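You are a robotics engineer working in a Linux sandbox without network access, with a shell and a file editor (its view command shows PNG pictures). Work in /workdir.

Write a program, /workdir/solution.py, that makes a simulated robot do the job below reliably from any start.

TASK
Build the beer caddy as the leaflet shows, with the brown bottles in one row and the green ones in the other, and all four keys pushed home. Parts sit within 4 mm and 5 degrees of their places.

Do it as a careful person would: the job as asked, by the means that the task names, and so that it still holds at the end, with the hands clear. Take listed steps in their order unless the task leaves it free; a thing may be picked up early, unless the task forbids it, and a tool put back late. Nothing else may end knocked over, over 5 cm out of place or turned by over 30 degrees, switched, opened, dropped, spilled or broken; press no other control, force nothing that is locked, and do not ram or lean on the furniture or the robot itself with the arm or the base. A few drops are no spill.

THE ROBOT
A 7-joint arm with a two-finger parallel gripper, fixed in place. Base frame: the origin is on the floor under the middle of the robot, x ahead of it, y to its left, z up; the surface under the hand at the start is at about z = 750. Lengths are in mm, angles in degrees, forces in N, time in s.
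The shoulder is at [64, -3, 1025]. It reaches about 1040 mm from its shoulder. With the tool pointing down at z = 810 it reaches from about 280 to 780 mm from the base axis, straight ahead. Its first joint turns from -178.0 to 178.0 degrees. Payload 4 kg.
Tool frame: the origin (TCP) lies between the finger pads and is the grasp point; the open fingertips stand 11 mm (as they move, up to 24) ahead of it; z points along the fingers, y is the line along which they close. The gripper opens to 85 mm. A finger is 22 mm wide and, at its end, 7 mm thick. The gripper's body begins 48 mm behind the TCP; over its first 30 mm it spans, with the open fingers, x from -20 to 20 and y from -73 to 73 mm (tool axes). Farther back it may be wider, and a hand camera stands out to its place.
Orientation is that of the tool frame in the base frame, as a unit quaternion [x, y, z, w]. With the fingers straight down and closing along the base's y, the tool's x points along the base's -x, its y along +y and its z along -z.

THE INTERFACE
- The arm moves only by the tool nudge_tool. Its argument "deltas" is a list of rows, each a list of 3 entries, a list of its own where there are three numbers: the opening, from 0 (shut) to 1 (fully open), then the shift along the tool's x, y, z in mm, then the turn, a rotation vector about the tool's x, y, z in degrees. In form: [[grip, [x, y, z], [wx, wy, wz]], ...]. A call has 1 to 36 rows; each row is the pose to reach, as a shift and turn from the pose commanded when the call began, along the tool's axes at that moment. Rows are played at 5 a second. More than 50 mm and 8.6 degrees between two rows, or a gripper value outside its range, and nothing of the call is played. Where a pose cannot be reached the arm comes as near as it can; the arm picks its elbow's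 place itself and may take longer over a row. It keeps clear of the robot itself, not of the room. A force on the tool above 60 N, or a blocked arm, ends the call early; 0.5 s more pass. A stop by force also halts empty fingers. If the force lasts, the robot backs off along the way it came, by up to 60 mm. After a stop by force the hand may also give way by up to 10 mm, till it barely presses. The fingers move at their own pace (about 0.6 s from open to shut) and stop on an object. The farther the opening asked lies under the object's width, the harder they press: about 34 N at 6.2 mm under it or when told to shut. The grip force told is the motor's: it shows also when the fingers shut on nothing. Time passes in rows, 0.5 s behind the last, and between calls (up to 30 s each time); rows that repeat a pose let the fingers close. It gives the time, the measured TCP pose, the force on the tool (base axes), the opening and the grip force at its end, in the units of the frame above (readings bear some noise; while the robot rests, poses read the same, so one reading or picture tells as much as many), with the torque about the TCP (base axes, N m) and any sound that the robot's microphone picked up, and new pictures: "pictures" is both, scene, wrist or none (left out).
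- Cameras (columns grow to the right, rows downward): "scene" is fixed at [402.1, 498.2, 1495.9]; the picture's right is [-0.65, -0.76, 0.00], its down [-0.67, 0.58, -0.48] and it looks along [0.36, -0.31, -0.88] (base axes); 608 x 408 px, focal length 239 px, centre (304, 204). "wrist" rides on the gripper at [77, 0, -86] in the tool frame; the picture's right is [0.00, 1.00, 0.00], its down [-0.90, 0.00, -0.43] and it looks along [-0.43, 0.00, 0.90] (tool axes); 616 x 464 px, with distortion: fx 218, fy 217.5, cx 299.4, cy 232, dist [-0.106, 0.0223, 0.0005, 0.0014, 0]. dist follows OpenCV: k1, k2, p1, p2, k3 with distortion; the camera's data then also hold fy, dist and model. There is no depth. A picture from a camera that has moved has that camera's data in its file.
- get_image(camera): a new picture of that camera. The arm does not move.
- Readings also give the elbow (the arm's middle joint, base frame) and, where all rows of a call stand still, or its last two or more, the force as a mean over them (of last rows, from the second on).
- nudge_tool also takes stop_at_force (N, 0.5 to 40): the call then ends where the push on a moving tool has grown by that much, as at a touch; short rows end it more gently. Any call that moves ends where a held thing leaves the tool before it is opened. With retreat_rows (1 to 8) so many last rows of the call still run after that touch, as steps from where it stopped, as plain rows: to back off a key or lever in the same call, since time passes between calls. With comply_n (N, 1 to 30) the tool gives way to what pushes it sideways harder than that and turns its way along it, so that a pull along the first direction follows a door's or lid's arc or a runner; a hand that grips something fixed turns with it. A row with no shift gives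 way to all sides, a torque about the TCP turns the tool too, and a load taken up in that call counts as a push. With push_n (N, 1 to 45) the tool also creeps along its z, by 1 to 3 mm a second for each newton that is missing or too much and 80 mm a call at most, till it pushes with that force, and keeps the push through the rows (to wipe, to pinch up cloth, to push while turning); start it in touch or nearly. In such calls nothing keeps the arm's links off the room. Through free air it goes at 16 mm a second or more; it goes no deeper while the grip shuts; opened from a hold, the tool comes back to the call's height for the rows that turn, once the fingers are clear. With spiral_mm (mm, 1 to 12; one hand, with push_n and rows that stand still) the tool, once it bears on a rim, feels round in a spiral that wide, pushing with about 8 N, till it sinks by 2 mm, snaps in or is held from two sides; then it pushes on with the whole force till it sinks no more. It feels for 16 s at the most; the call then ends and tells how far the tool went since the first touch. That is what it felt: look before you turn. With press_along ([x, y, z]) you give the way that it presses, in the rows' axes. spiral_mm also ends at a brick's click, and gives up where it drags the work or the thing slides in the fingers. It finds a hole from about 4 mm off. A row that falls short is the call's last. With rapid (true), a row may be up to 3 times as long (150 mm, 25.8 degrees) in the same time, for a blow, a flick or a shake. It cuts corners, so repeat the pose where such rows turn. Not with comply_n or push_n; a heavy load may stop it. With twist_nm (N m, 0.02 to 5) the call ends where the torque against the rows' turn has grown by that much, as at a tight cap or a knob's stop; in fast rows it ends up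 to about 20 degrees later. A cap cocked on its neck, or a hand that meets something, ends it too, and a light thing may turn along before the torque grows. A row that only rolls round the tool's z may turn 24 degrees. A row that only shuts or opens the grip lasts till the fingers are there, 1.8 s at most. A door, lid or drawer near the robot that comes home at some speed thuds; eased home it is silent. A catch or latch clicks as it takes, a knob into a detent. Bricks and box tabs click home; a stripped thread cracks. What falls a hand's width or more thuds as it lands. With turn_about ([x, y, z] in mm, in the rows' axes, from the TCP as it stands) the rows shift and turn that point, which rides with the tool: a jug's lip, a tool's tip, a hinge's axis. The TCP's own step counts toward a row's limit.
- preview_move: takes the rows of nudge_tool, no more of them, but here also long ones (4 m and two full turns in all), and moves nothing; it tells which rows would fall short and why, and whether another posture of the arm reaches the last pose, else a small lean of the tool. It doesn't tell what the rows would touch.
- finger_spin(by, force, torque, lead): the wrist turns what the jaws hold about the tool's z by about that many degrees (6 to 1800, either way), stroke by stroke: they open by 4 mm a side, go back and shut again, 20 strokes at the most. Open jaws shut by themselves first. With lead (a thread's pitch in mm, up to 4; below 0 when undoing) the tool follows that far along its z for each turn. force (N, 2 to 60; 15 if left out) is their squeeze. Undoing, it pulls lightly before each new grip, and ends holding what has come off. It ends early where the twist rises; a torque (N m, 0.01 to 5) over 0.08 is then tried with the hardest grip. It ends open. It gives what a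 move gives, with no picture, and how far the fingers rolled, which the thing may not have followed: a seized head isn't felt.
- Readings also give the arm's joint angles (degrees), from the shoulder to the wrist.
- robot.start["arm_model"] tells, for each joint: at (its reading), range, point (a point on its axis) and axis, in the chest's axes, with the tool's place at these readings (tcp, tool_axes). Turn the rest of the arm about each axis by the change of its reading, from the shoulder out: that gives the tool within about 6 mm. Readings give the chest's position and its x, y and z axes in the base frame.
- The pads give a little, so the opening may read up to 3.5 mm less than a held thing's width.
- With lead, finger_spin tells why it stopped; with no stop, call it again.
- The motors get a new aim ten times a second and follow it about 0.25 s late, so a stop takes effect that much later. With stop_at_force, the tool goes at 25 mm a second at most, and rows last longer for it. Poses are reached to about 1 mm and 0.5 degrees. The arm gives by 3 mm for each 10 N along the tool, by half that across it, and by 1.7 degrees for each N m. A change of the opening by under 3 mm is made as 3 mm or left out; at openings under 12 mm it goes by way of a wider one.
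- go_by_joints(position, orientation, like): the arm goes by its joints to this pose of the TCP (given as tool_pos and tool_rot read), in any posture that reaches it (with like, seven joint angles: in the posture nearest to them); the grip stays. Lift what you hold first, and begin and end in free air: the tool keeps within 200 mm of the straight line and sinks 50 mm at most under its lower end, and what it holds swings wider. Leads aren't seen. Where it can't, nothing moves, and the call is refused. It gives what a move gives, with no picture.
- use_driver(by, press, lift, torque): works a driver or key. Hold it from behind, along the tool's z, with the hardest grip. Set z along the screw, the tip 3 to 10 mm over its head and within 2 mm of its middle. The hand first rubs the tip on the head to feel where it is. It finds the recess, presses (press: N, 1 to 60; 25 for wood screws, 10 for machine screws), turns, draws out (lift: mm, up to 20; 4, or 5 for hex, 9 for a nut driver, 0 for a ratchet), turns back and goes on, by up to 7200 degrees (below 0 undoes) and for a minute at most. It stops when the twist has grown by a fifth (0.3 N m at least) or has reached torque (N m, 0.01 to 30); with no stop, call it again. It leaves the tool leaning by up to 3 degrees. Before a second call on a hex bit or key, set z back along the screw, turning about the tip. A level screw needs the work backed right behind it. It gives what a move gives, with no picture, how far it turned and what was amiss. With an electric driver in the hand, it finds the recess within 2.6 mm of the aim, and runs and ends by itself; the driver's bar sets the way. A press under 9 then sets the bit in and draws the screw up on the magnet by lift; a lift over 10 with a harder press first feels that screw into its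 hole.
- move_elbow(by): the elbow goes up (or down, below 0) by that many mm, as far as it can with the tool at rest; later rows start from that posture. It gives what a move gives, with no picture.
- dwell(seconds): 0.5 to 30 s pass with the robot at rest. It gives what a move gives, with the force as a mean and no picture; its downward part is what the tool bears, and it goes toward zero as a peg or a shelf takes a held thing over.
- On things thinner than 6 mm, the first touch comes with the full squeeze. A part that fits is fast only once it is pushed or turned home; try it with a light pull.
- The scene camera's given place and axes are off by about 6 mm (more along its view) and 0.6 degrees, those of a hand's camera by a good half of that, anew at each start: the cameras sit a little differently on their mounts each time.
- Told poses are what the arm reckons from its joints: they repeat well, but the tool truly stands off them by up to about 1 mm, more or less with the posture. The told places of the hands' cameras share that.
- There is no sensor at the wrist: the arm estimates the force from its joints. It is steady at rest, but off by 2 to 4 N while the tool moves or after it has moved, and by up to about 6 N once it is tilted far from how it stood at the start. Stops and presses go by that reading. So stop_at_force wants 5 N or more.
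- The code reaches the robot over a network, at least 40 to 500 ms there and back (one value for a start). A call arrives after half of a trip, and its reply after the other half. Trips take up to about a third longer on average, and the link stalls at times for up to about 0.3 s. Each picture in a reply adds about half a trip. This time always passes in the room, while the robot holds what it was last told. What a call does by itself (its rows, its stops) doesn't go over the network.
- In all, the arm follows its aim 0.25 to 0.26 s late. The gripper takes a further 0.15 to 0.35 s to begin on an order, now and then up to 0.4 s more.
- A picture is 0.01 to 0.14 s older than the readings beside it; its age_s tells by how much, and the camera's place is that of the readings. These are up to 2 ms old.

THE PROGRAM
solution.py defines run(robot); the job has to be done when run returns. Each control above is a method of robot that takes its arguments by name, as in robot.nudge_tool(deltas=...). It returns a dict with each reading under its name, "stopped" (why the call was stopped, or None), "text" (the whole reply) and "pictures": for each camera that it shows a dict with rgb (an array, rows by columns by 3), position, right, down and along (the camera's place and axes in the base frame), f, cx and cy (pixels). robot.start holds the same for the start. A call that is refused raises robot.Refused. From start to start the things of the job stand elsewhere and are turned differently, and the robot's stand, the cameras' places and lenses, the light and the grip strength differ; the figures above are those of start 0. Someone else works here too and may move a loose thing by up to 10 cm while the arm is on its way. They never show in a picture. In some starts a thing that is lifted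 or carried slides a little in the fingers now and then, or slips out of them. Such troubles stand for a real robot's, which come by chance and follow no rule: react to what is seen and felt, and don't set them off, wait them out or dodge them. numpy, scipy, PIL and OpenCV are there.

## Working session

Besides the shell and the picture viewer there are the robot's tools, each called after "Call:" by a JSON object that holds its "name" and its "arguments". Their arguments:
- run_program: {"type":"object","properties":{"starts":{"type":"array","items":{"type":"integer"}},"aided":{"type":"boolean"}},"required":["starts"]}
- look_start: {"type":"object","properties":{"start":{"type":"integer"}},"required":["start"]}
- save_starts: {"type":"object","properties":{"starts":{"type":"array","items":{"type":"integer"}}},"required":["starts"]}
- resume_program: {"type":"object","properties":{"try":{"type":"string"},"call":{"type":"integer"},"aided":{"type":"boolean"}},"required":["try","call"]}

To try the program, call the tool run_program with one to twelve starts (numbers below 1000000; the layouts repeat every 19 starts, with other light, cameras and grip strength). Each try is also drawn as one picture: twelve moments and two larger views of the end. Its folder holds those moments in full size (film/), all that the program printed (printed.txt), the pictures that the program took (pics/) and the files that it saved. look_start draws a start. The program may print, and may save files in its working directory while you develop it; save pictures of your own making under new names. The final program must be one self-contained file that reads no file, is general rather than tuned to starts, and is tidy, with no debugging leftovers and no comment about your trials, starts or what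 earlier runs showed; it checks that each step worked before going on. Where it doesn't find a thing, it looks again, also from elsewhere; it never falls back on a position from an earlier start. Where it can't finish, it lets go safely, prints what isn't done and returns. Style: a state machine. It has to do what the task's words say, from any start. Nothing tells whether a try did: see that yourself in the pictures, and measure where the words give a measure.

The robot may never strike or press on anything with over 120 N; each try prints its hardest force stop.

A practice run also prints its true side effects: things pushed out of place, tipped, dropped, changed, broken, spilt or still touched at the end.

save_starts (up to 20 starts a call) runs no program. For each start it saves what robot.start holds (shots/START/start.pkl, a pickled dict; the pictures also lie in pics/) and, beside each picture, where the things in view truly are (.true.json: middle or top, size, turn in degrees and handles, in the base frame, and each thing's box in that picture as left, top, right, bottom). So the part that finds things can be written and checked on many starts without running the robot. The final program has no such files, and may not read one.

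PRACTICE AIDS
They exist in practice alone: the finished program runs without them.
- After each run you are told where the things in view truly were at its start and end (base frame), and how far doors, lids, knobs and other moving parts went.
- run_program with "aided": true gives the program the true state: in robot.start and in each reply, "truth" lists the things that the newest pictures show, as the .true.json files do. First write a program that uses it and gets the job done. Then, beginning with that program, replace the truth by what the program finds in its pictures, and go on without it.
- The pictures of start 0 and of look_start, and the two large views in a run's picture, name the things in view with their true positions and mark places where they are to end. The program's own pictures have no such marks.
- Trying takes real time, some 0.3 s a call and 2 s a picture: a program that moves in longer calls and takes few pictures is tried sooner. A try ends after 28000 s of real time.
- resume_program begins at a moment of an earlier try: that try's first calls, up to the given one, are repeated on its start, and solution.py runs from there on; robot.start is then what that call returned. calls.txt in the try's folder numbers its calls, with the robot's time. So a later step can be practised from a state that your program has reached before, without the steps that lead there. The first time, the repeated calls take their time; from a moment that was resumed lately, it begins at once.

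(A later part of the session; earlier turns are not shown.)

```bash
cd /workdir && cat src/h_job.py src/f_arm.py
```

```text
# ---------------------------------------------------------------- the job

SURVEY = [hand_pose(point, heading) for point, heading in (
    ((430, -280, 1130), -125), ((450, 0, 1130), -90), ((430, 330, 1130), -50), ((430, 470, 1110), -75),
    ((540, 330, 1080), 205), ((600, 60, 1080), 180), ((470, 180, 1130), 105), ((470, -150, 1130), 75))]
LOOKOUT = 1130.0
HEADROOM = Shape([box((230, 1100), (-750, 750), (TABLE, TABLE + 280))])
CLOSE_BY = (200, 250, 310, 380)
PATIENCE = 12
END_PLAY = 4.0
GUIDING_OPENING = 8.0


class Trouble(Exception):
    """Something did not go as planned."""


class Job:
    """The state machine. Each state is a method that returns the next state, or None at the end."""

    def __init__(self, robot):
        self.arm, self.world, self.jobs = Arm(robot), World(), leaflet_jobs()
        self.done = 0
        self.transfer = self.last = self.steps = self.held = self.sighting = None
        self.way_out, self.shunned, self.troubles, self.moves = [], [], 0, 0

    def run(self, state):
        while state:
            try:
                state = state()
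            except (Trouble, self.arm.robot.Refused, ArithmeticError, ValueError, IndexError, cv2.error) as trouble:
                print("Trouble:", trouble)
                self.troubles += 1
                state = self.recover if self.troubles < PATIENCE + 3 else None
        if self.done < len(self.jobs):
            print("Not done:", ", ".join(job[0].title for job in self.jobs[self.done:]))

    # ------------------------------------------------------------ moving and looking

    def stages(self, goal, space=None):
        """A free way to a pose: rows, each lot with its options."""
        arm, load, table, carried = self.arm, None, None, []
        if self.held is not None:
            carried = [self.transfer.thing]
            load = carry(self.held, carried[0].shape.surface)
            table = self.world.table if carried[0].kind in SLATS + (end_kind,) else None
        self.way_out = []
        found = route(arm.aim, arm.roll, goal, space or Space(self.world.bodies(carried)), int(round(arm.width)), load, table)
        if found is None:
            raise Trouble("there is no free way")
        return [(rows, options) for rows, options in zip(found, ({}, {"stop_at_force": 20})) if rows]

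    def drive(self, rows, options):
        for lot in np.array_split(rows, len(rows) // 20 + 1):
            if not self.arm.play([*lot, lot[-1]], free=True, **options):
                raise Trouble("the arm was stopped on its way")
            self.arm.lift_elbow()

    def travel(self, goal, space=None):
        for stage in self.stages(goal, space):
            self.drive(*stage)

    def guarded(self, *goals, step=8.0, force=12.0):
        if not self.arm.move(*goals, step=step, stop_at_force=force, free=True):
            raise Trouble("the hand touched something")

    def look_at(self, thing, count, distances, earlier=()):
        views = list(earlier)
        for _ in range(count):
            goal = viewpoint(self.world, self.arm, thing, views, distances)
            if goal is not None:
                self.travel(goal)
                views.append(self.arm.view())
        return views

    def way(self):
        """The tool's poses that take the held part along its step."""
        transfer, world = self.transfer, self.world
        return [T @ transfer.put @ inv(self.held) for T in transfer.step.placed(world.floor.pose, world.sway)]

    def heading(self):
        """The direction of the step's last leg."""
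        gate, end = self.way()[-2:]
        return (end - gate)[:3, 3] / norm((end - gate)[:3, 3])

    def short_of(self, goal, along):
        return (goal[:3, 3] - self.arm.pose[:3, 3]) @ along

    def touch(self, goal, along, force=7.0):
        """Goes to a pose and a little beyond, till something bears the tool. Returns how far beyond that was."""
        push = self.arm.give(force * along)
        for count in (1, 2, 3):
            aim = shift(*count * push) @ goal
            if not self.arm.move(aim, step=3, stop_at_force=force + 9) or self.short_of(aim, along) > 0.45 * push @ along:
                break
        return -self.short_of(goal, along)

    def confirm(self, thing, found, pose):
        """Takes a part's pose from a close look. If that doesn't show it, the robot takes stock anew, once a spot."""
        if found:
            thing.pose = pose
        elif not self.world.doubted(thing.middle):
            self.world.doubts.append(thing.middle)
            self.shunned = [entry for entry in self.shunned if entry[0] is not thing]
            raise Trouble("the " + thing.kind.name + " is not where it was")

    def holding(self):
        return self.held is not None and self.arm.width > 2

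    def sight(self, view):
        transfer = self.transfer
        self.sighting = Sighting(view, transfer.thing.kind, self.held, transfer.grasp.width, self.world.bodies([transfer.thing]))

    def follow_slide(self, view):
        """Allows for a slide of the part in the fingers, and tells whether there was one."""
        transfer = self.transfer
        change, slid, share = self.sighting.follow(view)
        if share < 0.2 and transfer.step.seat is not None:
            raise Trouble("the " + transfer.thing.kind.name + " has moved in the fingers")
        self.held = change @ self.held
        if share < 0.62 and transfer.grasp.rough and transfer.thing.kind in SLATS:
            fit = fit_swing(view, self.world, transfer.thing, self.held, self.sighting.pivot)
            if fit.share > share + 0.3:
                self.held, slid = fit.held, True
                self.sight(view)
        return slid

    def check_hold(self):
        """A part that has slid so far that the hand can't take it to its seat has to be put back."""
        world, transfer = self.world, self.transfer
        grasp = copy.copy(transfer.grasp)
        grasp.hold = inv(self.held)
        if transfer.step.seat is not None and norm(unscrew(self.held @ transfer.grasp.hold)) > 3:
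            way = chain(transfer.step.placed(world.floor.pose, world.sway)[-3:], 16)
            if best_hold(transfer.thing.kind, way, grasp, Space(world.bodies([transfer.thing])), [transfer.put], 0.1)[1] is None:
                transfer.attempts = max(transfer.attempts, 1)
                raise Trouble("the " + transfer.thing.kind.name + " has slid too far in the fingers")

    def measure_hold(self, view, leeway=1.0, pushes=()):
        """Measures just where the part sits in the fingers, and where the caddy is."""
        world = self.world
        fit = fit_hold(view, world, self.transfer.thing, self.held, leeway, pushes)
        if self.transfer.step.seat is not None:
            if fit.support < 0.35:
                raise Trouble("the caddy is not where it was")
            world.set_caddy(fit.caddy, fit.sway)
        return fit.held

    # ------------------------------------------------------------ states: finding things

    def rise(self):
        """Brings the arm into its usual posture, high over the table."""
        arm = self.arm
        if self.world.floor is None or arm.twisted():
            arm.move(raised(arm.aim, max(0.0, LOOKOUT - arm.aim[2, 3])), stop_at_force=15, free=True)
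        if arm.twisted():
            arm.untwist(LOOKOUT)
        return self.survey

    def survey(self):
        """Looks over the whole table; after repeated troubles, from other places each time."""
        world, views, chance = self.world, [], np.random.default_rng(self.troubles)
        for goal in sorted((SURVEY, SURVEY[::-1]), key=lambda poses: abs(posture(poses[0])[1] - self.arm.roll))[0]:
            other = shift(*chance.uniform(-70, 70, 2)) @ goal @ turn(z=chance.uniform(-40, 40))
            goal = other if self.troubles > 1 and reach_room([other]) > 8 else goal
            self.travel(goal, Space([(HEADROOM, np.eye(4))]) if world.floor is None else None)
            views.append(self.arm.view())
        if world.floor is None:
            balance(views)
            floor = spot_floor(Chart(views))
            floor = None if floor is None else calibrate(views, floor, (9, 6, 4, 3, 2, 2))
            if floor is None:
                raise Trouble("the caddy's floor is not to be seen")
            chart = Chart(views)
            world.rack, world.tray = find_rack(chart), find_tray(chart)
            if world.rack is None or world.tray is None:
                raise Trouble("the rack or the tray is not to be seen")
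            world.leaflet, world.table = find_leaflet(chart), find_table(chart)
            world.floor = Thing(floor_kind, floor)
            world.floor.seat = np.eye(4)
            world.things = [world.floor, Thing(handle_kind, world.tray @ HANDLE_REST)]
            world.things += [Thing(kind, world.rack @ T) for kind, T in RACK_SLOTS]
        chart = Chart(views)
        if not locate_caddy(chart, world):
            raise Trouble("the caddy is not to be seen")
        strays = [] if world.site is None else check_panels(views, world, self.transfer and self.transfer.thing)
        take_stock(chart, world)
        for handle in world.built(handle_kind):
            world.set_caddy(world.floor.pose, world.sway + fit_seat(views, world, handle, np.eye(3)[0]).values[0])
        last = self.last
        if last and last.thing.kind is long_kind and last.retakes < 4 and abs(fit_seat(views, world, last.thing, -UP).values[3]) > 5:
            self.transfer, self.last, self.done = last, None, self.done - 1
            return self.verify
        return functools.partial(self.calibrate, views) if world.site is None else functools.partial(self.examine, strays, views)

    def examine(self, strays, overview=()):
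        """Panels that have strayed get a closer look from several sides."""
        for thing in strays:
            fit = find_panel([*overview, *self.look_at(thing, 3, (280, 330, 400))], self.world, thing)
            thing.pose = fit.pose
            self.confirm(thing, fit.score > (0.9 if overview else 0.5), fit.pose)
        return self.plan

    def calibrate(self, views):
        world = self.world
        views = self.look_at(world.floor, 4, (230, 280, 330)) + views
        floor = calibrate(views, world.floor.pose, (3, 2, 2), world.bodies([world.floor]))
        if floor is None:
            raise Trouble("the caddy's floor is not where it was")
        world.set_caddy(floor)
        world.site = choose_site(world, self.jobs)
        if world.site is None:
            raise Trouble("there is no room to build in")
        return self.plan

    # ------------------------------------------------------------ states: moving one part

    def plan(self):
        world, floor = self.world, self.world.floor
        self.moves += 1
        if self.done == len(self.jobs) or self.moves > 2 * PATIENCE:
            return self.finish
        slides, in_the_way = floor_slides(world) if world.astray() else ([], [])
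        in_the_way += within(WORK_ZONE, world.site, world.small()) if self.done < 4 else []
        if in_the_way:
            things = in_the_way[:1]
            self.steps = [step for spot in free_spots(world, things[0]) for step in rest_steps(things[0], spot)
                          if things[0].kind is key_kind or tilt_of(step.way[-1]) < 45]
        elif slides:
            things, self.steps = [floor], slides
        else:
            self.steps = self.jobs[self.done]
            things = world.loose(self.steps[0].kind)
            if self.steps[0].kind is handle_kind and not things:
                things = world.built(handle_kind)
                self.steps = [step for step in self.steps if step.way[0][0, 3] * things[0].seat[0, 3] > 0]
        self.transfer = plan_transfer(world, things, self.steps, self.shunned)
        if self.transfer is None:
            self.shunned = []
            raise Trouble("no way to take a " + self.steps[0].kind.name)
        return self.inspect

    def inspect(self):
        """Keys and lying bottles get a closer look from two sides."""
        world, thing = self.world, self.transfer.thing
        if thing.kind is key_kind or thing.kind in BOTTLES and tilt_of(thing.pose) > 45:
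            views, before = self.look_at(thing, 2, CLOSE_BY), thing.pose
            if thing.kind is key_kind:
                score, pose = fit_key(views, world, carry(before, KEY_HEAD))
                if score < 0.7:
                    score, pose = fit_key(self.look_at(thing, 2, CLOSE_BY, views), world, carry(before, KEY_HEAD))
                self.confirm(thing, score > 0.3, pose)
            else:
                fit = refit(views, world, thing)
                self.confirm(thing, fit.found, fit.pose)
            thing.pose = min((thing.pose @ spin for spin in thing.kind.symmetries), key=lambda T: norm(unscrew(inv(before) @ T)[3:]))
            if norm(carry(thing.pose, thing.shape.corners) - carry(before, thing.shape.corners)).max() > 1.5:
                self.transfer = plan_transfer(world, [thing], self.steps, self.shunned)
                if self.transfer is None:
                    return self.plan
        return self.pick

    def pick(self):
        arm, transfer = self.arm, self.transfer
        thing, grasp = transfer.thing, transfer.grasp
        self.shunned.append((thing, grasp))
        self.travel(thing.pose @ transfer.take @ grasp.hold @ shift(z=-STANDOFF))
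        if not transfer.retakes:
            fit = refit([arm.view()], self.world, thing)
            self.confirm(thing, fit.found, fit.pose)
            transfer.home = thing.pose @ transfer.take
        goal = thing.pose @ transfer.take @ grasp.hold
        self.way_out = [goal, goal @ shift(z=-STANDOFF)]
        arm.move(self.way_out[-1], opening=grasp.opening, free=True)
        self.guarded(goal @ shift(z=-12), goal, force=10)
        arm.grip(0)
        if arm.width < 2 or abs(arm.width + 1 - grasp.width) > (7 if grasp.rough else 3.5):
            self.world.doubts.append(thing.middle)
            raise Trouble("the fingers missed the " + thing.kind.name)
        self.shunned.pop()
        if thing.kind is handle_kind:
            thing.seat, self.world.sway = None, 0.0
        error = unscrew(inv(arm.pose) @ goal)
        self.held = screw(error * (1, 0, 1, 0, 1, 0)) @ inv(grasp.hold)
        self.sight(arm.view())
        self.held = self.sighting.play @ self.held
        if transfer.exit is None:
            self.way_out = self.way()[::-1]
            return self.seat
        self.way_out = [arm.aim] + [move @ arm.aim for move in transfer.exit]
        self.guarded(*self.way_out[1:], force=25)
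        return self.approach if transfer.step.joined else self.carry if grasp.carried is grasp else self.hang

    def hang(self):
        """Finds how far an end has swung that was lifted by its taper. The hand turns till the camera sees its face."""
        arm, transfer, hinge = self.arm, self.transfer, self.sighting.pivot
        turned = [arm.aim @ hinge @ turn(y=angle) @ inv(hinge) for angle in range(-48, 49, 4)]
< truncated lines 300-394 >
...f.way()[-1]
        if arm.move(shift(*-5 * along) @ end, step=4, stop_at_force=12):
            self.touch(end, along)
        for force in pushes:
            if self.short_of(end, along) > 2:
                self.touch(end, along, force)
        short = self.short_of(end, along)
        self.held = inv(end) @ shift(*short * along) @ end @ self.held
        arm.move(self.way()[-1])
        return short

    def push_end(self, along):
        """Slides an end home in short pushes, and looks each time how far the floor has given way. Where it binds,
        the fingers let it settle on the table."""
        arm, floor = self.arm, self.world.floor
        start, gap = floor.middle, self.short_of(self.way()[-1], along)
        for _ in range(12):
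            arm.move(shift(*min(2.5, 8 - gap) * along) @ self.way()[-1], step=4, stop_at_force=16)
            self.measure_hold(arm.view(), 0.5, (4, -4, 8, -8))
            before, gap = gap, self.short_of(self.way()[-1], along)
            if gap < 0.6 or norm(floor.middle - start) > 15:
                break
            if gap > before - min(4, before / 2):
                arm.grip(self.transfer.grasp.width + 6)
                arm.grip(0)

    def centre_handle(self):
        """Pushes the handle by its first key, till that bears on the end and the other hole is free."""
        world = self.world
        if abs(world.sway) > 0.8:
            inward = -np.sign(self.transfer.step.seat[0, 3]) * world.floor.pose[:3, 0]
            world.set_caddy(world.floor.pose, 0.0)
            self.arm.move(shift(*END_PLAY * inward) @ self.way()[-1], step=2, stop_at_force=8)
            self.arm.move(self.way()[-1], step=2)

    def release(self):
        """The long divider is wobbly in its groove, so the fingers guide it as they leave."""
        arm, transfer = self.arm, self.transfer
        thing, step = transfer.thing, transfer.step
        if not self.holding():
            raise Trouble("the " + thing.kind.name + " has slipped out")
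        arm.grip(max(transfer.grasp.opening, 16))
        if step.kind is long_kind and step.seat is not None:
            arm.grip(GUIDING_OPENING)
        if step.seat is None:
            aside = (arm.pose @ self.held - step.way[-1] @ transfer.put)[:2, 3]
            thing.pose, thing.strayed = shift(*aside) @ step.rest @ transfer.put, thing in self.world.panels()
        else:
            thing.seat = step.seat
            self.world.set_caddy(self.world.floor.pose)
        self.held, self.way_out = None, []
        arm.move(arm.aim @ shift(z=-STANDOFF), step=8, stop_at_force=15, free=True)
        if step.seat is not None:
            return self.verify
        return self.survey if transfer.attempts else functools.partial(self.examine, [thing] * thing.strayed)

    def verify(self):
        """Looks whether the part is in its seat, in doubt from more sides. One that is short of it is pushed on,
        and else put in again."""
        world, transfer = self.world, self.transfer
        thing, step = transfer.thing, transfer.step
        views = [self.arm.view()]
        fit = fit_seat(views, world, thing, step.along)
        if fit.error > 0.55 or fit.share < 0.55 or fit.count < 20:
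            views = self.look_at(thing, 2, (260, 330, 400), views)
            fit = fit_seat(views, world, thing, step.along)
        if fit.share < 0.25:
            thing.seat = None
            raise Trouble("the " + thing.kind.name + " is not in its place")
        world.set_caddy(fit.caddy, world.sway + fit.values[0] if thing.kind is handle_kind else fit.sway)
        if thing.kind is long_kind and abs(fit.values[3]) > 5 and transfer.retakes < 4:
            thing.pose = fit.pose
            transfer.retakes += 1
            return self.straighten
        if fit.error > 0.9 and transfer.retakes < 3:
            gate, end = step.placed(world.floor.pose, world.sway)[-2:]
            in_line = norm(np.cross(fit.values[:3], step.along)) < 3 and norm(fit.values[3:6]) < 8
            thing.seat, thing.pose, transfer.take = None, fit.pose, transfer.put
            transfer.exit = None if in_line and transfer.retakes != 1 else [shift(*(gate - end)[:3, 3])]
            transfer.retakes += 1
            return self.pick
        if thing.kind is handle_kind:
            self.jobs[-2:] = sorted(self.jobs[-2:], key=lambda job: -job[0].seat[0, 3] * world.sway)
        self.done += 1
        self.troubles, self.moves, self.shunned, self.last = 0, 0, [], transfer
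        return self.plan

    def straighten(self):
        """Stands up the long divider, which has tipped over in its groove. The hand leans away from the side."""
        arm, transfer, caddy = self.arm, self.transfer, self.world.floor.pose
        side = np.sign(carry(inv(caddy), transfer.thing.middle)[1])
        upright = caddy @ transfer.step.seat @ transfer.put @ transfer.grasp.hold
        beside = caddy @ shift(0, 20 * side, 68) @ turn(x=10 * side) @ shift(z=-62) @ inv(caddy) @ upright
        self.travel(beside @ shift(z=-30))
        self.way_out = [upright, beside, beside @ shift(z=-30)]
        arm.grip(34)
        self.guarded(beside, upright, step=5)
        arm.grip(0)
        self.held = inv(transfer.grasp.hold)
        return self.release

    # ------------------------------------------------------------ states: troubles, and the end

    def recover(self):
        """Backs out. A part that is still held is tried once more, then put back; else the robot takes stock anew."""
        arm, transfer = self.arm, self.transfer
        way_out, self.way_out = chain(self.way_out or [arm.aim, raised(arm.aim, 15)], 5), []
        dropped_in = False
        if not self.holding():
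            if self.held is not None and transfer.step.seat is not None:
                dropped_in = norm((arm.pose - self.way()[-1])[:2, 3]) < 15
                way_out = chain([arm.aim, arm.aim @ shift(z=-STANDOFF)], 5) if dropped_in else way_out
            if self.held is not None and transfer.thing in self.world.panels():
                transfer.thing.pose, transfer.thing.strayed = self.world.lowered(transfer.thing.shape, arm.pose @ self.held), True
            self.held = None
            if arm.opening == 0:
                arm.grip(max(transfer.grasp.opening, 16))
        nearest = np.argmin([norm((T - arm.pose)[:3, 3]) for T in way_out])
        arm.move(*way_out[nearest:], step=6, stop_at_force=30, free=True)
        if dropped_in:
            transfer.thing.seat = transfer.step.seat
            self.world.set_caddy(self.world.floor.pose)
            return self.verify
        if not self.holding():
            self.held = None
            return self.rise if self.troubles < PATIENCE else self.finish
        if transfer.step.joined:
            transfer.thing.seat = transfer.origin
            return self.let_go
        transfer.attempts += 1
        if transfer.attempts > 4 or self.troubles > PATIENCE:
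            return self.let_go
        if transfer.attempts == 2:
            self.shunned += [(transfer.thing, transfer.grasp)] * (self.troubles > 3)
            transfer.step, transfer.put = return_step(transfer.thing.kind, transfer.home), np.eye(4)
        return self.carry

    def let_go(self):
        """Lowers a part that can't be put anywhere till something bears it, and opens."""
        arm = self.arm
        if not self.transfer.step.joined:
            arm.move(raised(arm.aim, TABLE - arm.aim[2, 3]), step=5, stop_at_force=8)
        arm.grip(max(self.transfer.grasp.opening, 16))
        self.transfer.thing.pose, self.held = arm.pose @ self.held, None
        arm.move(arm.aim @ shift(z=-STANDOFF), step=8, stop_at_force=15, free=True)
        return self.rise if self.troubles < PATIENCE else self.finish

    def finish(self):
        self.troubles = PATIENCE + 2
        self.travel(SURVEY[1])
        return None


def run(robot):
    job = Job(robot)
    job.run(job.rise)


# ---------------------------------------------------------------- the arm

SHOULDER = np.array([60.0, 0.0, 1025.0])
UPPER_ARM, FOREARM, HAND_LENGTH = 420.8, 314.3, 309.5
ROLL_LIMIT = 168.0
FULL_OPENING = 85.0


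def joint_angles(T):
    """The joint angles of the elbow-up arm at a tool pose, and the room that it has to its reach (about degrees)."""
    wrist = T[:3, 3] - HAND_LENGTH * T[:3, 2] - SHOULDER
    reach = min((norm(wrist) - 242) / 2, (722 - norm(wrist)) / 2, (norm(wrist[:2]) - 150) / 2)
    span = np.clip(norm(wrist), 242, 722)
    bend = np.arccos((span ** 2 - UPPER_ARM ** 2 - FOREARM ** 2) / (2 * UPPER_ARM * FOREARM))
    lean = np.arccos(wrist[2] / norm(wrist)) - np.arcsin(FOREARM * np.sin(bend) / span)
    R = (turn(z=bearing(wrist)) @ turn(y=np.degrees(lean + bend)))[:3, :3].T @ T[:3, :3] * (-1, -1, 1)
    return np.degrees([np.arctan2(wrist[1], wrist[0]), lean, 0.0, bend, -np.arctan2(R[1, 2], R[0, 2]),
                       np.arccos(np.clip(R[2, 2], -1, 1)), -np.arctan2(R[2, 1], -R[2, 0])]), reach


def posture(T):
    """For the elbow-up arm at a tool pose: room to its limits (about degrees), the last joint's angle, the elbow."""
    (swing, lean, _, _, twist, nod, roll), reach = joint_angles(T)
    swing, lean = np.radians([swing, lean])
    elbow = SHOULDER + UPPER_ARM * np.array([np.sin(lean) * np.cos(swing), np.sin(lean) * np.sin(swing), np.cos(lean)])
    return min(reach, 140 - abs(twist), nod - 10, 114 - nod), roll, elbow


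def reach_room(poses, roll=None):
    """The least room to the arm's limits along some poses. Given the last joint's angle now, the first pose is the
    present one, and the way is only asked not to lead farther beyond a limit than that is."""
    least, allowance = 99.0, None
    for T in poses:
        room, angle, _ = posture(T)
        start = roll is not None and allowance is None
        roll = angle if roll is None else roll + wrap(angle - roll)
        rooms = np.array([room, ROLL_LIMIT - abs(roll)])
        if allowance is None:
            allowance = np.maximum(0.0, 6.0 - rooms) * start
        least = min(least, np.min(rooms + allowance))
        if least < 0:
            break
    return least


def blend(A, B, fractions, winding=0):
    """Poses between A and B. The turn about the upright takes `winding` extra rounds."""
    change = Rotation.from_matrix(B[:3, :3] @ A[:3, :3].T).as_quat()
    roll = wrap(2 * np.degrees(np.arctan2(change[2], change[3]))) + 360 * winding
    rest = unscrew(inv(turn(z=roll) @ A) @ B)[3:]
    poses = []
    for f in fractions:
        T = turn(z=roll * f) @ A @ turn(*rest * f)
        T[:3, 3] = A[:3, 3] + f * (B[:3, 3] - A[:3, 3])
        poses.append(T)
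    return poses


def leg(A, B, step=40.0, winding=0, degrees=8.0):
    """Evenly spaced poses from A (left out) to B, no farther apart than a row may be."""
    probe = blend(A, B, (0.0, 0.01), winding)
    angle = 100 * norm(unscrew(inv(probe[0]) @ probe[1])[3:])
    count = max(1, int(np.ceil(max(norm(B[:3, 3] - A[:3, 3]) / step, angle / degrees) - 1e-6)))
    return blend(A, B, np.arange(1, count + 1) / count, winding)


def chain(poses, step):
    return poses[:1] + [T for A, B in zip(poses, poses[1:]) for T in leg(A, B, step)]


class Arm:
    """Moves the tool to poses in the base frame, and keeps the newest readings.

    Rows count from the commanded pose, which the robot doesn't tell; `aim` is a running estimate of it.
    """

    def __init__(self, robot):
        self.robot, self.camera = robot, Camera()
        self.opening = FULL_OPENING
        self.read(robot.start)
        self.forget_aim()
        self.camera.place = inv(self.pose) @ self.view().told

    def read(self, reply):
        self.reply = reply
        self.pose = shift(*reply["tool_pos"])
        self.pose[:3, :3] = Rotation.from_quat(reply["tool_rot"]).as_matrix()
        self.force = np.array(reply["ft_force"], float)
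        self.width = float(reply["gripper_width"])
        self.roll = float(reply["joint angles"][-1])

    def forget_aim(self):
        self.aim, self.doubt = self.pose.copy(), np.array([3.0, 0.4]) ** 2

    def learn_aim(self):
        """Draws the estimate toward the measured pose; for a tool that touches nothing."""
        gain = self.doubt / (self.doubt + np.array([0.4, 0.08]) ** 2)
        self.aim = self.aim @ screw(np.repeat(gain, 3) * unscrew(inv(self.aim) @ self.pose))
        self.doubt = (1 - gain) * self.doubt + np.array([0.15, 0.02]) ** 2

    def play(self, poses, opening=None, free=False, **options):
        """Plays the poses as rows. Returns False if the arm was stopped or fell short."""
        if opening is not None:
            self.opening = float(np.clip(opening, 0, FULL_OPENING))
        for first in range(0, len(poses), 36):
            batch = poses[first:first + 36]
            rows = [unscrew(inv(self.aim) @ T) for T in batch]
            self.read(self.robot.nudge_tool(
                deltas=[[self.opening / FULL_OPENING, row[:3].tolist(), row[3:].tolist()] for row in rows],
                pictures="none", **options))
            self.fell_short = "out of reach" in self.reply["text"]
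            if self.reply["stopped"] or self.fell_short:
                self.forget_aim()
                return False
            self.doubt[0] += self.doubt[1] * np.radians(norm(rows[-1][:3])) ** 2
            self.aim = batch[-1].copy()
        if free:
            self.learn_aim()
        return True

    def move(self, *goals, step=40.0, **options):
        return self.play(chain([self.aim, *goals], step)[1:] + [goals[-1]], **options)

    def lift_elbow(self):
        """The elbow sinks sideways as the hand rolls; this brings it back up."""
        sag = posture(self.pose)[2][2] - self.reply["elbow"][2]
        if sag > 35:
            self.read(self.robot.move_elbow(by=float(sag)))
            self.doubt += np.array([0.7, 0.1]) ** 2
            self.learn_aim()

    def twisted(self):
        """Whether the upper arm is bent back over the first joint, or the wrist is flipped; both limit the reach."""
        angles = self.reply["joint angles"]
        return abs(wrap(angles[0] - joint_angles(self.pose)[0][0])) > 75 or angles[5] < 0

    def untwist(self, height):
        goal = hand_pose((*self.aim[:2, 3] * 480 / norm(self.aim[:2, 3]), height), bearing(self.aim[:3, 3]) - 90)
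        self.read(self.robot.go_by_joints(position=goal[:3, 3].tolist(), like=joint_angles(goal)[0].tolist(),
                                          orientation=Rotation.from_matrix(goal[:3, :3]).as_quat().tolist()))
        self.forget_aim()

    def give(self, force):
        """How far the arm gives way to a force."""
        along = self.pose[:3, 2]
        return 0.15 * (force + along * (along @ force))

    def grip(self, opening):
        self.play([self.aim], opening)
        self.doubt[0] += 1.0

    def view(self):
        return View(self.robot.get_image(camera="wrist")["pictures"]["wrist"], self.camera, self.pose.copy(), self.width)
```

```bash
cd /workdir && cat dbg.py drop.py mk.sh mkd.sh t70.py; cat d.sh t.sh
```

```text
# ================= dev only
import pickle as _pk, time as _time, os as _os, traceback as _tb, io as _io
np.set_printoptions(precision=1, suppress=True, linewidth=200)
RESUME = None
STOP = None
_G = globals()
_LOG = []
def _registry():
    reg = {}
    for n, v in list(_G.items()):
        if isinstance(v, (Shape, Kind)) or (isinstance(v, type) and v.__module__ == Job.__module__): reg[n] = v
        if isinstance(v, Kind):
            for i, g in enumerate(v.grasps): reg['%s#%d' % (n, i)] = g
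    return reg
_REG = _registry(); _IDS = {id(v): n for n, v in _REG.items()}
class _P(_pk.Pickler):
    def persistent_id(self, o):
        if isinstance(o, _Robot): return 'robot'
        if isinstance(o, View): return 'none'
        return _IDS.get(id(o))
class _U(_pk.Unpickler):
    def persistent_load(self, n): return _R[0] if n == 'robot' else None if n == 'none' else _REG[n]
_R = [None]; _J = [None]; _SEEN = set()
class _Robot:
    def __init__(s, r, n=0): s.r, s.n, s.start, s.Refused, s.truth, s.t = r, n, r.start, r.Refused, None, 0
    def __getattr__(s, name):
        f = getattr(s.r, name)
        def call(**k):
            out = f(**k); s.n += 1; s.t = out.get('time', s.t)
            if 'truth' in out and name == 'get_image': s.truth = out['truth']
            if name == 'move_elbow': _F.write('   #%d rows elbow %.0f p %s q %s\n' % (s.n, k['by'], np.array(out['tool_pos']), np.round(out['joint angles']).astype(int)))
            if name == 'nudge_tool':
                extra = {a: b for a, b in out.items() if not a.startswith('joints allow') and a not in ('stops so far', 'mean force', 'stopped', 'text', 'time', 'tool_pos', 'tool_rot', 'ft_force', 'ft_torque', 'gripper_width', 'finger_force', 'joint angles', 'elbow', 'chest position', 'chest axes', 'pictures', 'truth')}
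                _F.write('   #%d rows %d sf %s p %s F %s w %.1f q %s\n' % (s.n, len(k['deltas']), k.get('stop_at_force'), np.array(out['tool_pos']), np.array(out['ft_force']), out['gripper_width'], np.round(out['joint angles']).astype(int)))
                if out['stopped'] or extra: _say('   #%d STOP' % s.n, (out['stopped'] or '')[:60], {a: b for a, b in extra.items() if a not in (out['stopped'] or '')} or '', np.array(out['ft_force']))
            return out
        return call
_F = open('detail.txt', 'w', buffering=1)
def _say(*a):
    _F.write(' '.join(map(str, a)) + '\n')
def _truth(kind, pose):
    tr = _R[0].truth
    if not tr: return ''
    tr = tr['things'] if isinstance(tr, dict) else tr
    c = carry(pose, kind.shape.centre); word = {'brown bottle': 'amber', 'green bottle': 'bottle'}.get(kind.name, kind.name)
    m = [t for t in tr if word in t['name'] and 'centre' in t]
    if not m: return 'T?'
    t = min(m, key=lambda t: norm(t['centre'] - c))
    if kind in BOTTLES and norm(t['centre'] - c) > 45: return 'T?'
    return 'T-est %s yaw %s tilt %s/%.1f' % ((t['centre'] - c) @ pose[:3, :3], '-' if kind in BOTTLES else '%.1f' % wrap(t['yaw'] - yaw_of(pose), 90), t['tilt'], tilt_of(pose))
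_view0 = Arm.view
def _view(self):
    v = _view0(self); v.n = _R[0].n; job = _J[0]; tr = _R[0].truth
    if tr and job and job.world.site is not None:
        mine = [carry(v.tool @ job.held if job.held is not None and t is job.transfer.thing else t.pose, t.shape.centre) for t in job.world.things]
        for t in (tr['things'] if isinstance(tr, dict) else tr):
            if 'centre' in t and any(k in t['name'] for k in ('caddy', 'divider', 'key', 'ale bottle')) and norm(np.array(mine) - t['centre']).min() > 4 and (t['name'], tuple(t['centre'])) not in _SEEN:
                _SEEN.add((t['name'], tuple(t['centre']))); _say('   UNEXPECTED', t['name'], t['centre'], 'yaw', t['yaw'], 'tilt', t['tilt'], 'off %.0f' % norm(np.array(mine) - t['centre']).min())
    return v
Arm.view = _view
def _rec(name, views, things):
    _LOG.append(dict(name=name, views=[(v.n, v.tool, v.opening) for v in views], told=[v.told[:3,3] for v in views], mount=views[0].camera.mount, gains=views[0].camera.gains, things=[(_IDS[id(s)], T) for s, T in things]))
    return '[%d] %s pic %s' % (len(_LOG) - 1, name, views[-1].n)
def _wrap(name, report):
    f = _G[name]
    def g(*a, **k):
        t = _time.process_time(); r = f(*a, **k)
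        try: _say('  ', report(r, *a, **k), '(%.1fs)' % (_time.process_time() - t))
        except Exception: _say(_tb.format_exc())
        return r
    _G[name] = g
_wrap('refit', lambda f, views, w, th: '%s %s d %s sh %.2f n %d %s' % (_rec('refit', views, [(th.shape, f.pose)] + w.bodies([th])), th.kind.name, f.values, f.share, f.count, _truth(th.kind, f.pose)))
_wrap('fit_hold', lambda f, v, w, th, held, *a: '%s xzp %s cad %s sh %.2f n %d sup %.2f %s | %s' % (_rec('hold', [v], [(th.shape, v.tool @ f.held)] + [(t.shape, f.caddy @ swayed(t.seat, f.sway)) for t in w.built() if t is not th]), f.values[[0, 2, 4]], f.values[6:11], f.share, f.count, f.support, _truth(th.kind, v.tool @ f.held), _truth(floor_kind, f.caddy).split(' yaw')[0]))
_follow0 = Sighting.follow
def _follow(s, v):
    t = _time.process_time(); r = _follow0(s, v); job = _J[0]; kind = job.transfer.thing.kind; P = v.tool @ r[0] @ job.held
    out = _rec('slide', [v], [(kind.shape, P)]); _LOG[-1].update(held=job.held, width=job.transfer.grasp.width)
    _say('  ', '%s %s y %.1f sh %.2f n %d %s (%.1fs)' % (out, 'SLID %s' % s.values[::2] if r[1] else 'still', s.values[1], r[2], len(s.points), _truth(kind, P), _time.process_time() - t)); return r
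Sighting.follow = _follow
_wrap('find_panel', lambda f, vs, w, th: '%s %s at %s z %s sh %.2f n %d score %.2f %s' % (_rec('panel', vs, [(th.shape, f.pose)] + w.bodies([th])), th.kind.name, carry(f.pose, th.shape.centre), np.round(f.pose[2, :3] * 100), f.share, f.count, f.score, _truth(th.kind, f.pose)))
_wrap('check_panels', lambda r, vs, w, *a: 'check_panels %s' % [t.kind.name for t in r])
_wrap('fit_swing', lambda f, v, w, th, *a: '%s d %s sh %.2f n %d %s' % (_rec('hang', [v], [(th.shape, v.tool @ f.held)]), f.values, f.share, f.count, _truth(th.kind, v.tool @ f.held)))
_S0 = Sighting.__init__
def _S1(self, v, kind, held, width, others):
    _S0(self, v, kind, held, width, others); _rec('sight', [v], [(kind.shape, v.tool @ held)] + others)
Sighting.__init__ = _S1
def _seat(f, w, th):
    seat = swayed(th.seat, w.sway if th.kind is handle_kind else f.sway); pv = shift(*carry(seat, th.shape.centre)); return f.caddy @ pv @ screw(f.values[:6]) @ inv(pv) @ seat
_wrap('fit_seat', lambda f, views, w, th, *a: '%s d %s cad %s sh %.2f n %d err %.2f %s' % (_rec('seat', views, [(th.shape, _seat(f, w, th))] + [(t.shape, f.caddy @ swayed(t.seat, f.sway)) for t in w.built() if t is not th]), f.values[:6], f.values[6:11], f.share, f.count, f.error, _truth(th.kind, _seat(f, w, th))))
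_wrap('fit_key', lambda r, views, w, head: '%s score %.2f at %s z %s %s' % (_rec('key', views, [(KEY, r[1])]), r[0], carry(r[1], KEY.centre), np.round(r[1][2, :3] * 100), _truth(key_kind, r[1])))
_wrap('calibrate', lambda r, views, *a: 'mount %s %s' % (np.round(unscrew(views[0].camera.mount), 2).tolist(), None if r is None else (r[:2, 3], round(yaw_of(r), 2), _truth(floor_kind, r))))
_wrap('choose_site', lambda r, *a: 'site %s' % (None if r is None else (r[:2, 3], round(yaw_of(r))),))
_wrap('plan_transfer', lambda r, *a: 'plan %s' % (None if r is None else '%s: %s at %s tilt %d g%d -> %s' % (r.step.title, r.thing.kind.name, r.thing.middle, tilt_of(r.thing.pose), r.thing.kind.grasps.index(r.grasp), r.step.way[-1][:3, 3])))
_wrap('take_stock', lambda r, ch, w: '%s %s' % (_rec('stock', ch.views, w.bodies()), ['%s %d,%d t%d' % (t.kind.name[:5], *t.middle[:2], tilt_of(t.pose)) for t in w.loose()]))
_touch0 = Job.touch
def _touch(self, *a, **k):
    r = _touch0(self, *a, **k); _say('   touch beyond %.1f' % r); return r
Job.touch = _touch
def _save(job, name):
    _os.makedirs('st', exist_ok=True)
    reply = job.arm.reply; job.arm.reply = None
    with open('st/%d_%s.pkl' % (_R[0].n, name), 'wb') as f: _P(f).dump((job, name, _R[0].n))
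    job.arm.reply = reply
def _state(name):
    f = getattr(Job, name)
    def g(self, *a):
        _J[0] = self
        _say('%s  call %d t %.0f real %.0f job %d' % (name.upper(), _R[0].n, _R[0].t, _time.time() - _T0, self.done))
        if name in ('plan', 'carry', 'align', 'insert', 'recover', 'pick', 'finish', 'check'): _save(self, name)
        if STOP is not None and name == 'plan' and self.done >= STOP: return None
        try: return f(self, *a)
        except Trouble as e: _say('TROUBLE', e); raise
        except Exception: _say('TROUBLE', _tb.format_exc()); print(_tb.format_exc()[-600:]); raise
    g.__name__ = name; setattr(Job, name, g)
for _n in 'rise survey hang examine calibrate plan inspect pick carry approach align insert seat release verify straighten press recover check finish let_go'.split():
    if hasattr(Job, _n): _state(_n)
def run(robot):
    global _T0
    _T0 = _time.time(); _R[0] = _Robot(robot)
    try:
        if RESUME:
            job, name, _R[0].n = _U(_io.BytesIO(__import__('base64').b64decode(RESUME))).load(); job.arm.read(robot.start)
            fresh = Job.__new__(Job); a0 = Arm.__init__; Arm.__init__ = lambda s, r: None; fresh.__init__(None); Arm.__init__ = a0
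            for k, v in fresh.__dict__.items(): job.__dict__.setdefault(k, v)
            if name == 'plan' and job.done < 16: job.jobs = fresh.jobs
            for k, v in World().__dict__.items(): job.world.__dict__.setdefault(k, v)
            for t in job.world.things: t.__dict__.setdefault('strayed', False)
            for st in [s for j in job.jobs for s in j] + ([job.transfer.step] if job.transfer else []): st.__dict__.setdefault('rest', st.way[-1])
            job.run(getattr(job, name))
        else:
            job = Job(_R[0]); job.run(job.rise)
        print('END job', job.done, 'calls', _R[0].n, 't %.0f real %.0f' % (_R[0].t, _time.time() - _T0))
    except Exception:
        print(_tb.format_exc()[-900:])
    finally:
        _pk.dump(_LOG, open('log.pkl', 'wb'))

# ---- dev only: let parts fall once, at the lift or in the carry
DROPS = {}
_rng = [None]; _fell = set()
def _fall(self, rows):
    t, arm = self.transfer, self.arm
    _fell.add(self.done); _say('DROP', t.thing.kind.name, 'at', carry(arm.pose @ self.held, t.thing.shape.centre))
    arm.play((rows + [rows[-1]] * 3)[:3], opening=t.grasp.width + 14); arm.grip(0)
    raise Trouble('dropped')
def _due(self, where):
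    if _rng[0] is None:
        _rng[0] = np.random.default_rng(int(abs(self.world.rack[0, 3]) * 1000)); _rng.append({j: _rng[0].choice(w) for j, w in DROPS.items()}); _say('DROPS', _rng[1])
    return self.held is not None and self.transfer.step.seat is not None and self.done not in _fell and _rng[1].get(self.done) == where
_drive0, _guarded0 = Job.drive, Job.guarded
def _drive(self, rows, options):
    if _due(self, 'carry') and not options if self.world.site is not None else False:
        k = max(1, int(len(rows) * _rng[0].uniform() ** 1.5)); _drive0(self, rows[:k], options); _fall(self, rows[k - 1:])
    _drive0(self, rows, options)
def _guarded(self, *goals, **k):
    if k.get('force') == 25 and _due(self, 'lift'):
        rows = chain([self.arm.aim, *goals], 5); n = _rng[0].integers(3, len(rows)); _guarded0(self, rows[n], **k); _fall(self, rows[n:])
    _guarded0(self, *goals, **k)
Job.drive, Job.guarded = _drive, _guarded
#!/bin/bash
# mk.sh [extra files] -> solution.py
cd /workdir; cat src/*.py "$@" > solution.py; python3 -m pyflakes solution.py 2>/dev/null; python3 -c "import ast;ast.parse(open('solution.py').read())"; wc -l solution.py
#!/bin/bash
# mkd.sh [STOP job] [resume pickle] -> dev solution.py
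cd /workdir; ./mk.sh dbg.py
[ -n "$1" ] && echo "STOP = $1" >> solution.py
[ -n "$2" ] && echo "RESUME = '$(base64 -w0 $2)'" >> solution.py
true
# carry routes of panels: high vs low
exec(open('dev.py').read())
import time
def stats(start,rows,load,w):
    P=chain([start]+rows,10); h=np.array([carry(T,load)[:,2].min()-TABLE for T in P]); e=np.array([-w.table.distance(carry(T,load.mean(0))[None])[0] for T in P])
    p=np.array([T[:3,3] for T in P]); d=np.r_[0,norm(np.diff(p,axis=0))]
    return 'L%4d hmax%4d hmean%4d edge%4d'%(d.sum(),h.max(),np.average(h,weights=d),e.min())
for k in map(int,sys.argv[1:]):
    w=load_world(k); jobs=leaflet_jobs(); w.site=choose_site(w,jobs); w.set_caddy(w.site); print('==',k,w.site[:2,3],'edge',w.table.low[0])
    for t in within(WORK_ZONE,w.site,w.small()): w.things.remove(t)
    for i,steps in enumerate(jobs[:9]):
        if i in (2,3): continue
        tr=plan_transfer(w,w.loose(steps[0].kind),steps); th,st,g=tr.thing,tr.step,tr.grasp
        here=tr.exit[-1]@th.pose@tr.take@g.hold; goal=st.placed(w.floor.pose)[0]@tr.put@g.hold; load=carry(inv(g.hold),th.shape.surface); out=[]
        for tb in (None,w.table)[1:]:
            t0=time.time(); r=route(here,posture(here)[1],goal,Space(w.bodies([th])),g.width,load,tb); out.append('%s %2d+%2d %.1fs'%(stats(here,r[0]+r[1],load,w),len(r[0]),len(r[1]),time.time()-t0))
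        print(i,st.title[:5].ljust(5),' | '.join(out),flush=True)
        th.seat=st.seat; th.pose=w.floor.pose@st.seat
#!/bin/bash
# d.sh RUN [fromcall] [tocall] [v]: compact view of detail.txt
python3 - "$@" <<'P'
import sys,glob,re
f=glob.glob('/workdir/runs/%s/detail.txt'%(sys.argv[1].replace('.','_start') if '.' in sys.argv[1] else sys.argv[1]+'_*'))[0]; a=[x for x in sys.argv[2:] if x.isdigit()]
lo=int(a[0]) if a else 0; hi=int(a[1]) if len(a)>1 else 10**9; v='v' in sys.argv; n=0; pend=''
for l in open(f):
    m=re.match(r'\s+#(\d+)|[A-Z_]+  call (\d+)',l)
    if m: n=int(m.group(1) or m.group(2))
    if not lo<=n<=hi: continue
    l=re.sub(r' +',' ',l.rstrip()).replace('[ ','[').replace(' ]',']'); l=re.sub(r' \(\d\.\ds\)','',l)
    if l.startswith(' #') and 'STOP' not in l:
        if not v: continue
        if 'q' not in sys.argv: l=l.split(' q [')[0]
    m=re.match(r'([A-Z_]+) call (\d+) t (\d+) real (\d+) job (\d+)',l)
    if m: pend+=('%s@%s(j%s) '%(m.group(1),m.group(2),m.group(5)) if m.group(1)=='PLAN' else '%s@%s '%(m.group(1).lower(),m.group(2))); continue
    print((pend+l)[:260]); pend=''
print(pend)
P
#!/bin/bash
# t.sh RUN : only the troubles of each start of a run
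cd /workdir; for d in $(ls -d runs/$1_* | sort -V); do s=${d##*start}; echo "== $1.$s $(tail -1 $d/printed.txt | cut -c1-200)"; ./d.sh $1.$s 2>/dev/null | awk '/PLAN@/{match($0,/PLAN@[0-9]+\(j[0-9]+\)/); j=substr($0,RSTART,RLENGTH); p=$0; sub(/.*plan /,"",p); shown=0} /TROUBLE|UNEXPECTED|STOP|Traceback/{if(!shown){print j, substr(p,1,75); shown=1}; print "     " substr($0,1,150)}' | head -${2:-25} ; done
```

```bash
cd /workdir && sed -n 296,400p src/h_job.py
```

```text
    def hang(self):
        """Finds how far an end has swung that was lifted by its taper. The hand turns till the camera sees its face."""
        arm, transfer, hinge = self.arm, self.transfer, self.sighting.pivot
        turned = [arm.aim @ hinge @ turn(y=angle) @ inv(hinge) for angle in range(-48, 49, 4)]
        self.guarded(min([arm.aim] + [T for T in turned if reach_room([arm.aim, T], arm.roll) > 5],
                         key=lambda T: abs(carry(T, EYE)[2] - T[2, 3] - 70)))
        view = arm.view()
        self.held = fit_swing(view, self.world, transfer.thing, self.held, hinge).held
        self.sight(view)
        return self.carry

    def carry(self):
        """Looks after each stage of the way whether the part has slid, and if so plans the rest anew."""
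        if self.transfer.attempts:
            self.follow_slide(self.arm.view())
        stages = self.stages(self.way()[0])
        for _ in range(5):
            self.drive(*stages.pop(0))
            if not (stages and self.transfer.thing.kind is key_kind) and self.follow_slide(self.arm.view()):
                stages = self.stages(self.way()[0])
            if not stages:
                break
        return self.approach

    def approach(self):
        self.way_out = self.way()[::-1]
        self.guarded(*self.way()[:-2], force=15)
        return self.align

    def align(self):
        for _ in range(4):
            view = self.arm.view()
            self.follow_slide(view)
            self.held = self.measure_hold(view)
            goal = self.way()[-3]
            if norm(unscrew(inv(self.arm.pose) @ goal) * (1, 1, 1, 2, 2, 2)) < 3:
                break
            self.guarded(goal, step=4)
        self.check_hold()
        return self.insert

    def insert(self):
        arm, step = self.arm, self.transfer.step
        self.way_out = self.way()[::-1]
        if step.kind is end_kind and step.seat is not None:
            gate = self.way()[-2]
            self.guarded(raised(gate, 11), step=4)
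            self.held = inv(gate) @ raised(gate @ self.held, self.touch(gate, -UP))
        arm.move(self.way()[-2], step=4, stop_at_force=14, free=step.kind is not end_kind)
        for entry in step.entries:
            self.enter(self.heading(), entry)
        return self.seat

    def seat(self):
        """Takes the part the rest of its way. One that binds there is let go, as it would lift the caddy if pulled."""
        world, step = self.world, self.transfer.step
        end, along = self.way()[-1], self.heading()
        if step.seat is None:
            if self.set_down(along, ()) > 16:
                raise Trouble("something is in the way")
        elif step.kind is end_kind:
            self.push_end(along)
        elif step.kind is handle_kind:
            self.guarded(shift(*END_PLAY * along) @ end, end, step=4, force=9)
        elif step.kind is short_kind:
            self.arm.move(end, step=3, stop_at_force=12, free=True)
        else:
            self.set_down(along, (18, 30) if step.kind is key_kind or self.transfer.retakes else ())
            if step.kind is key_kind and world.built(handle_kind) and self.done == len(self.jobs) - 2:
                self.centre_handle()
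        return self.release

    def enter(self, along, entry):
        """Takes the part past a rim. While it catches, the robot looks again and feels round in wider circles.
        The handle is pushed lightly and far, as the ends lean and the whole caddy slides."""
        arm, step = self.arm, self.transfer.step
        force, depth = (7, 12) if step.kind is handle_kind and step.seat is not None else (14, 6)
        u = np.cross(along, (0.6, 0.8, 0.0) if abs(along[2]) > 0.5 else UP)
        u, v = u / norm(u), np.cross(along, u / norm(u))
        depths = np.arange(entry + 2.0, max(entry - depth - 0.1, 0.9), -1.0)
        for radius in np.array([0.0, 1.2, -2.2, 3.2]) * (-1.6 if self.transfer.attempts % 2 else 1):
            end = self.way()[-1]
            if not arm.move(shift(*-(entry + 3) * along) @ end, step=5, stop_at_force=force):
                raise Trouble("the part is stuck")
            rows = [shift(*-depth * along + radius * (i < 9) * (np.cos(1.4 * i) * u + np.sin(1.4 * i) * v)) @ end
                    for i, depth in enumerate(depths)]
            inside = shift(*-depths[-1] * along) @ end
            if arm.play(rows + [inside], stop_at_force=force) and self.short_of(inside, along) < 1.8:
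                return
            if not self.holding():
                break
            arm.move(shift(*-(entry + 5) * along) @ end, step=4, free=True)
            self.held = self.measure_hold(arm.view(), 0.5, (4, -4, 8, -8))
        raise Trouble("the part does not go in")

    def set_down(self, along, pushes):
        """Lowers the part till it is borne, then pushes with each of some forces while it is short of its place.
        Returns how far short it has stopped."""
        arm, end = self.arm, self.way()[-1]
        if arm.move(shift(*-5 * along) @ end, step=4, stop_at_force=12):
            self.touch(end, along)
        for force in pushes:
            if self.short_of(end, along) > 2:
                self.touch(end, along, force)
        short = self.short_of(end, along)
```

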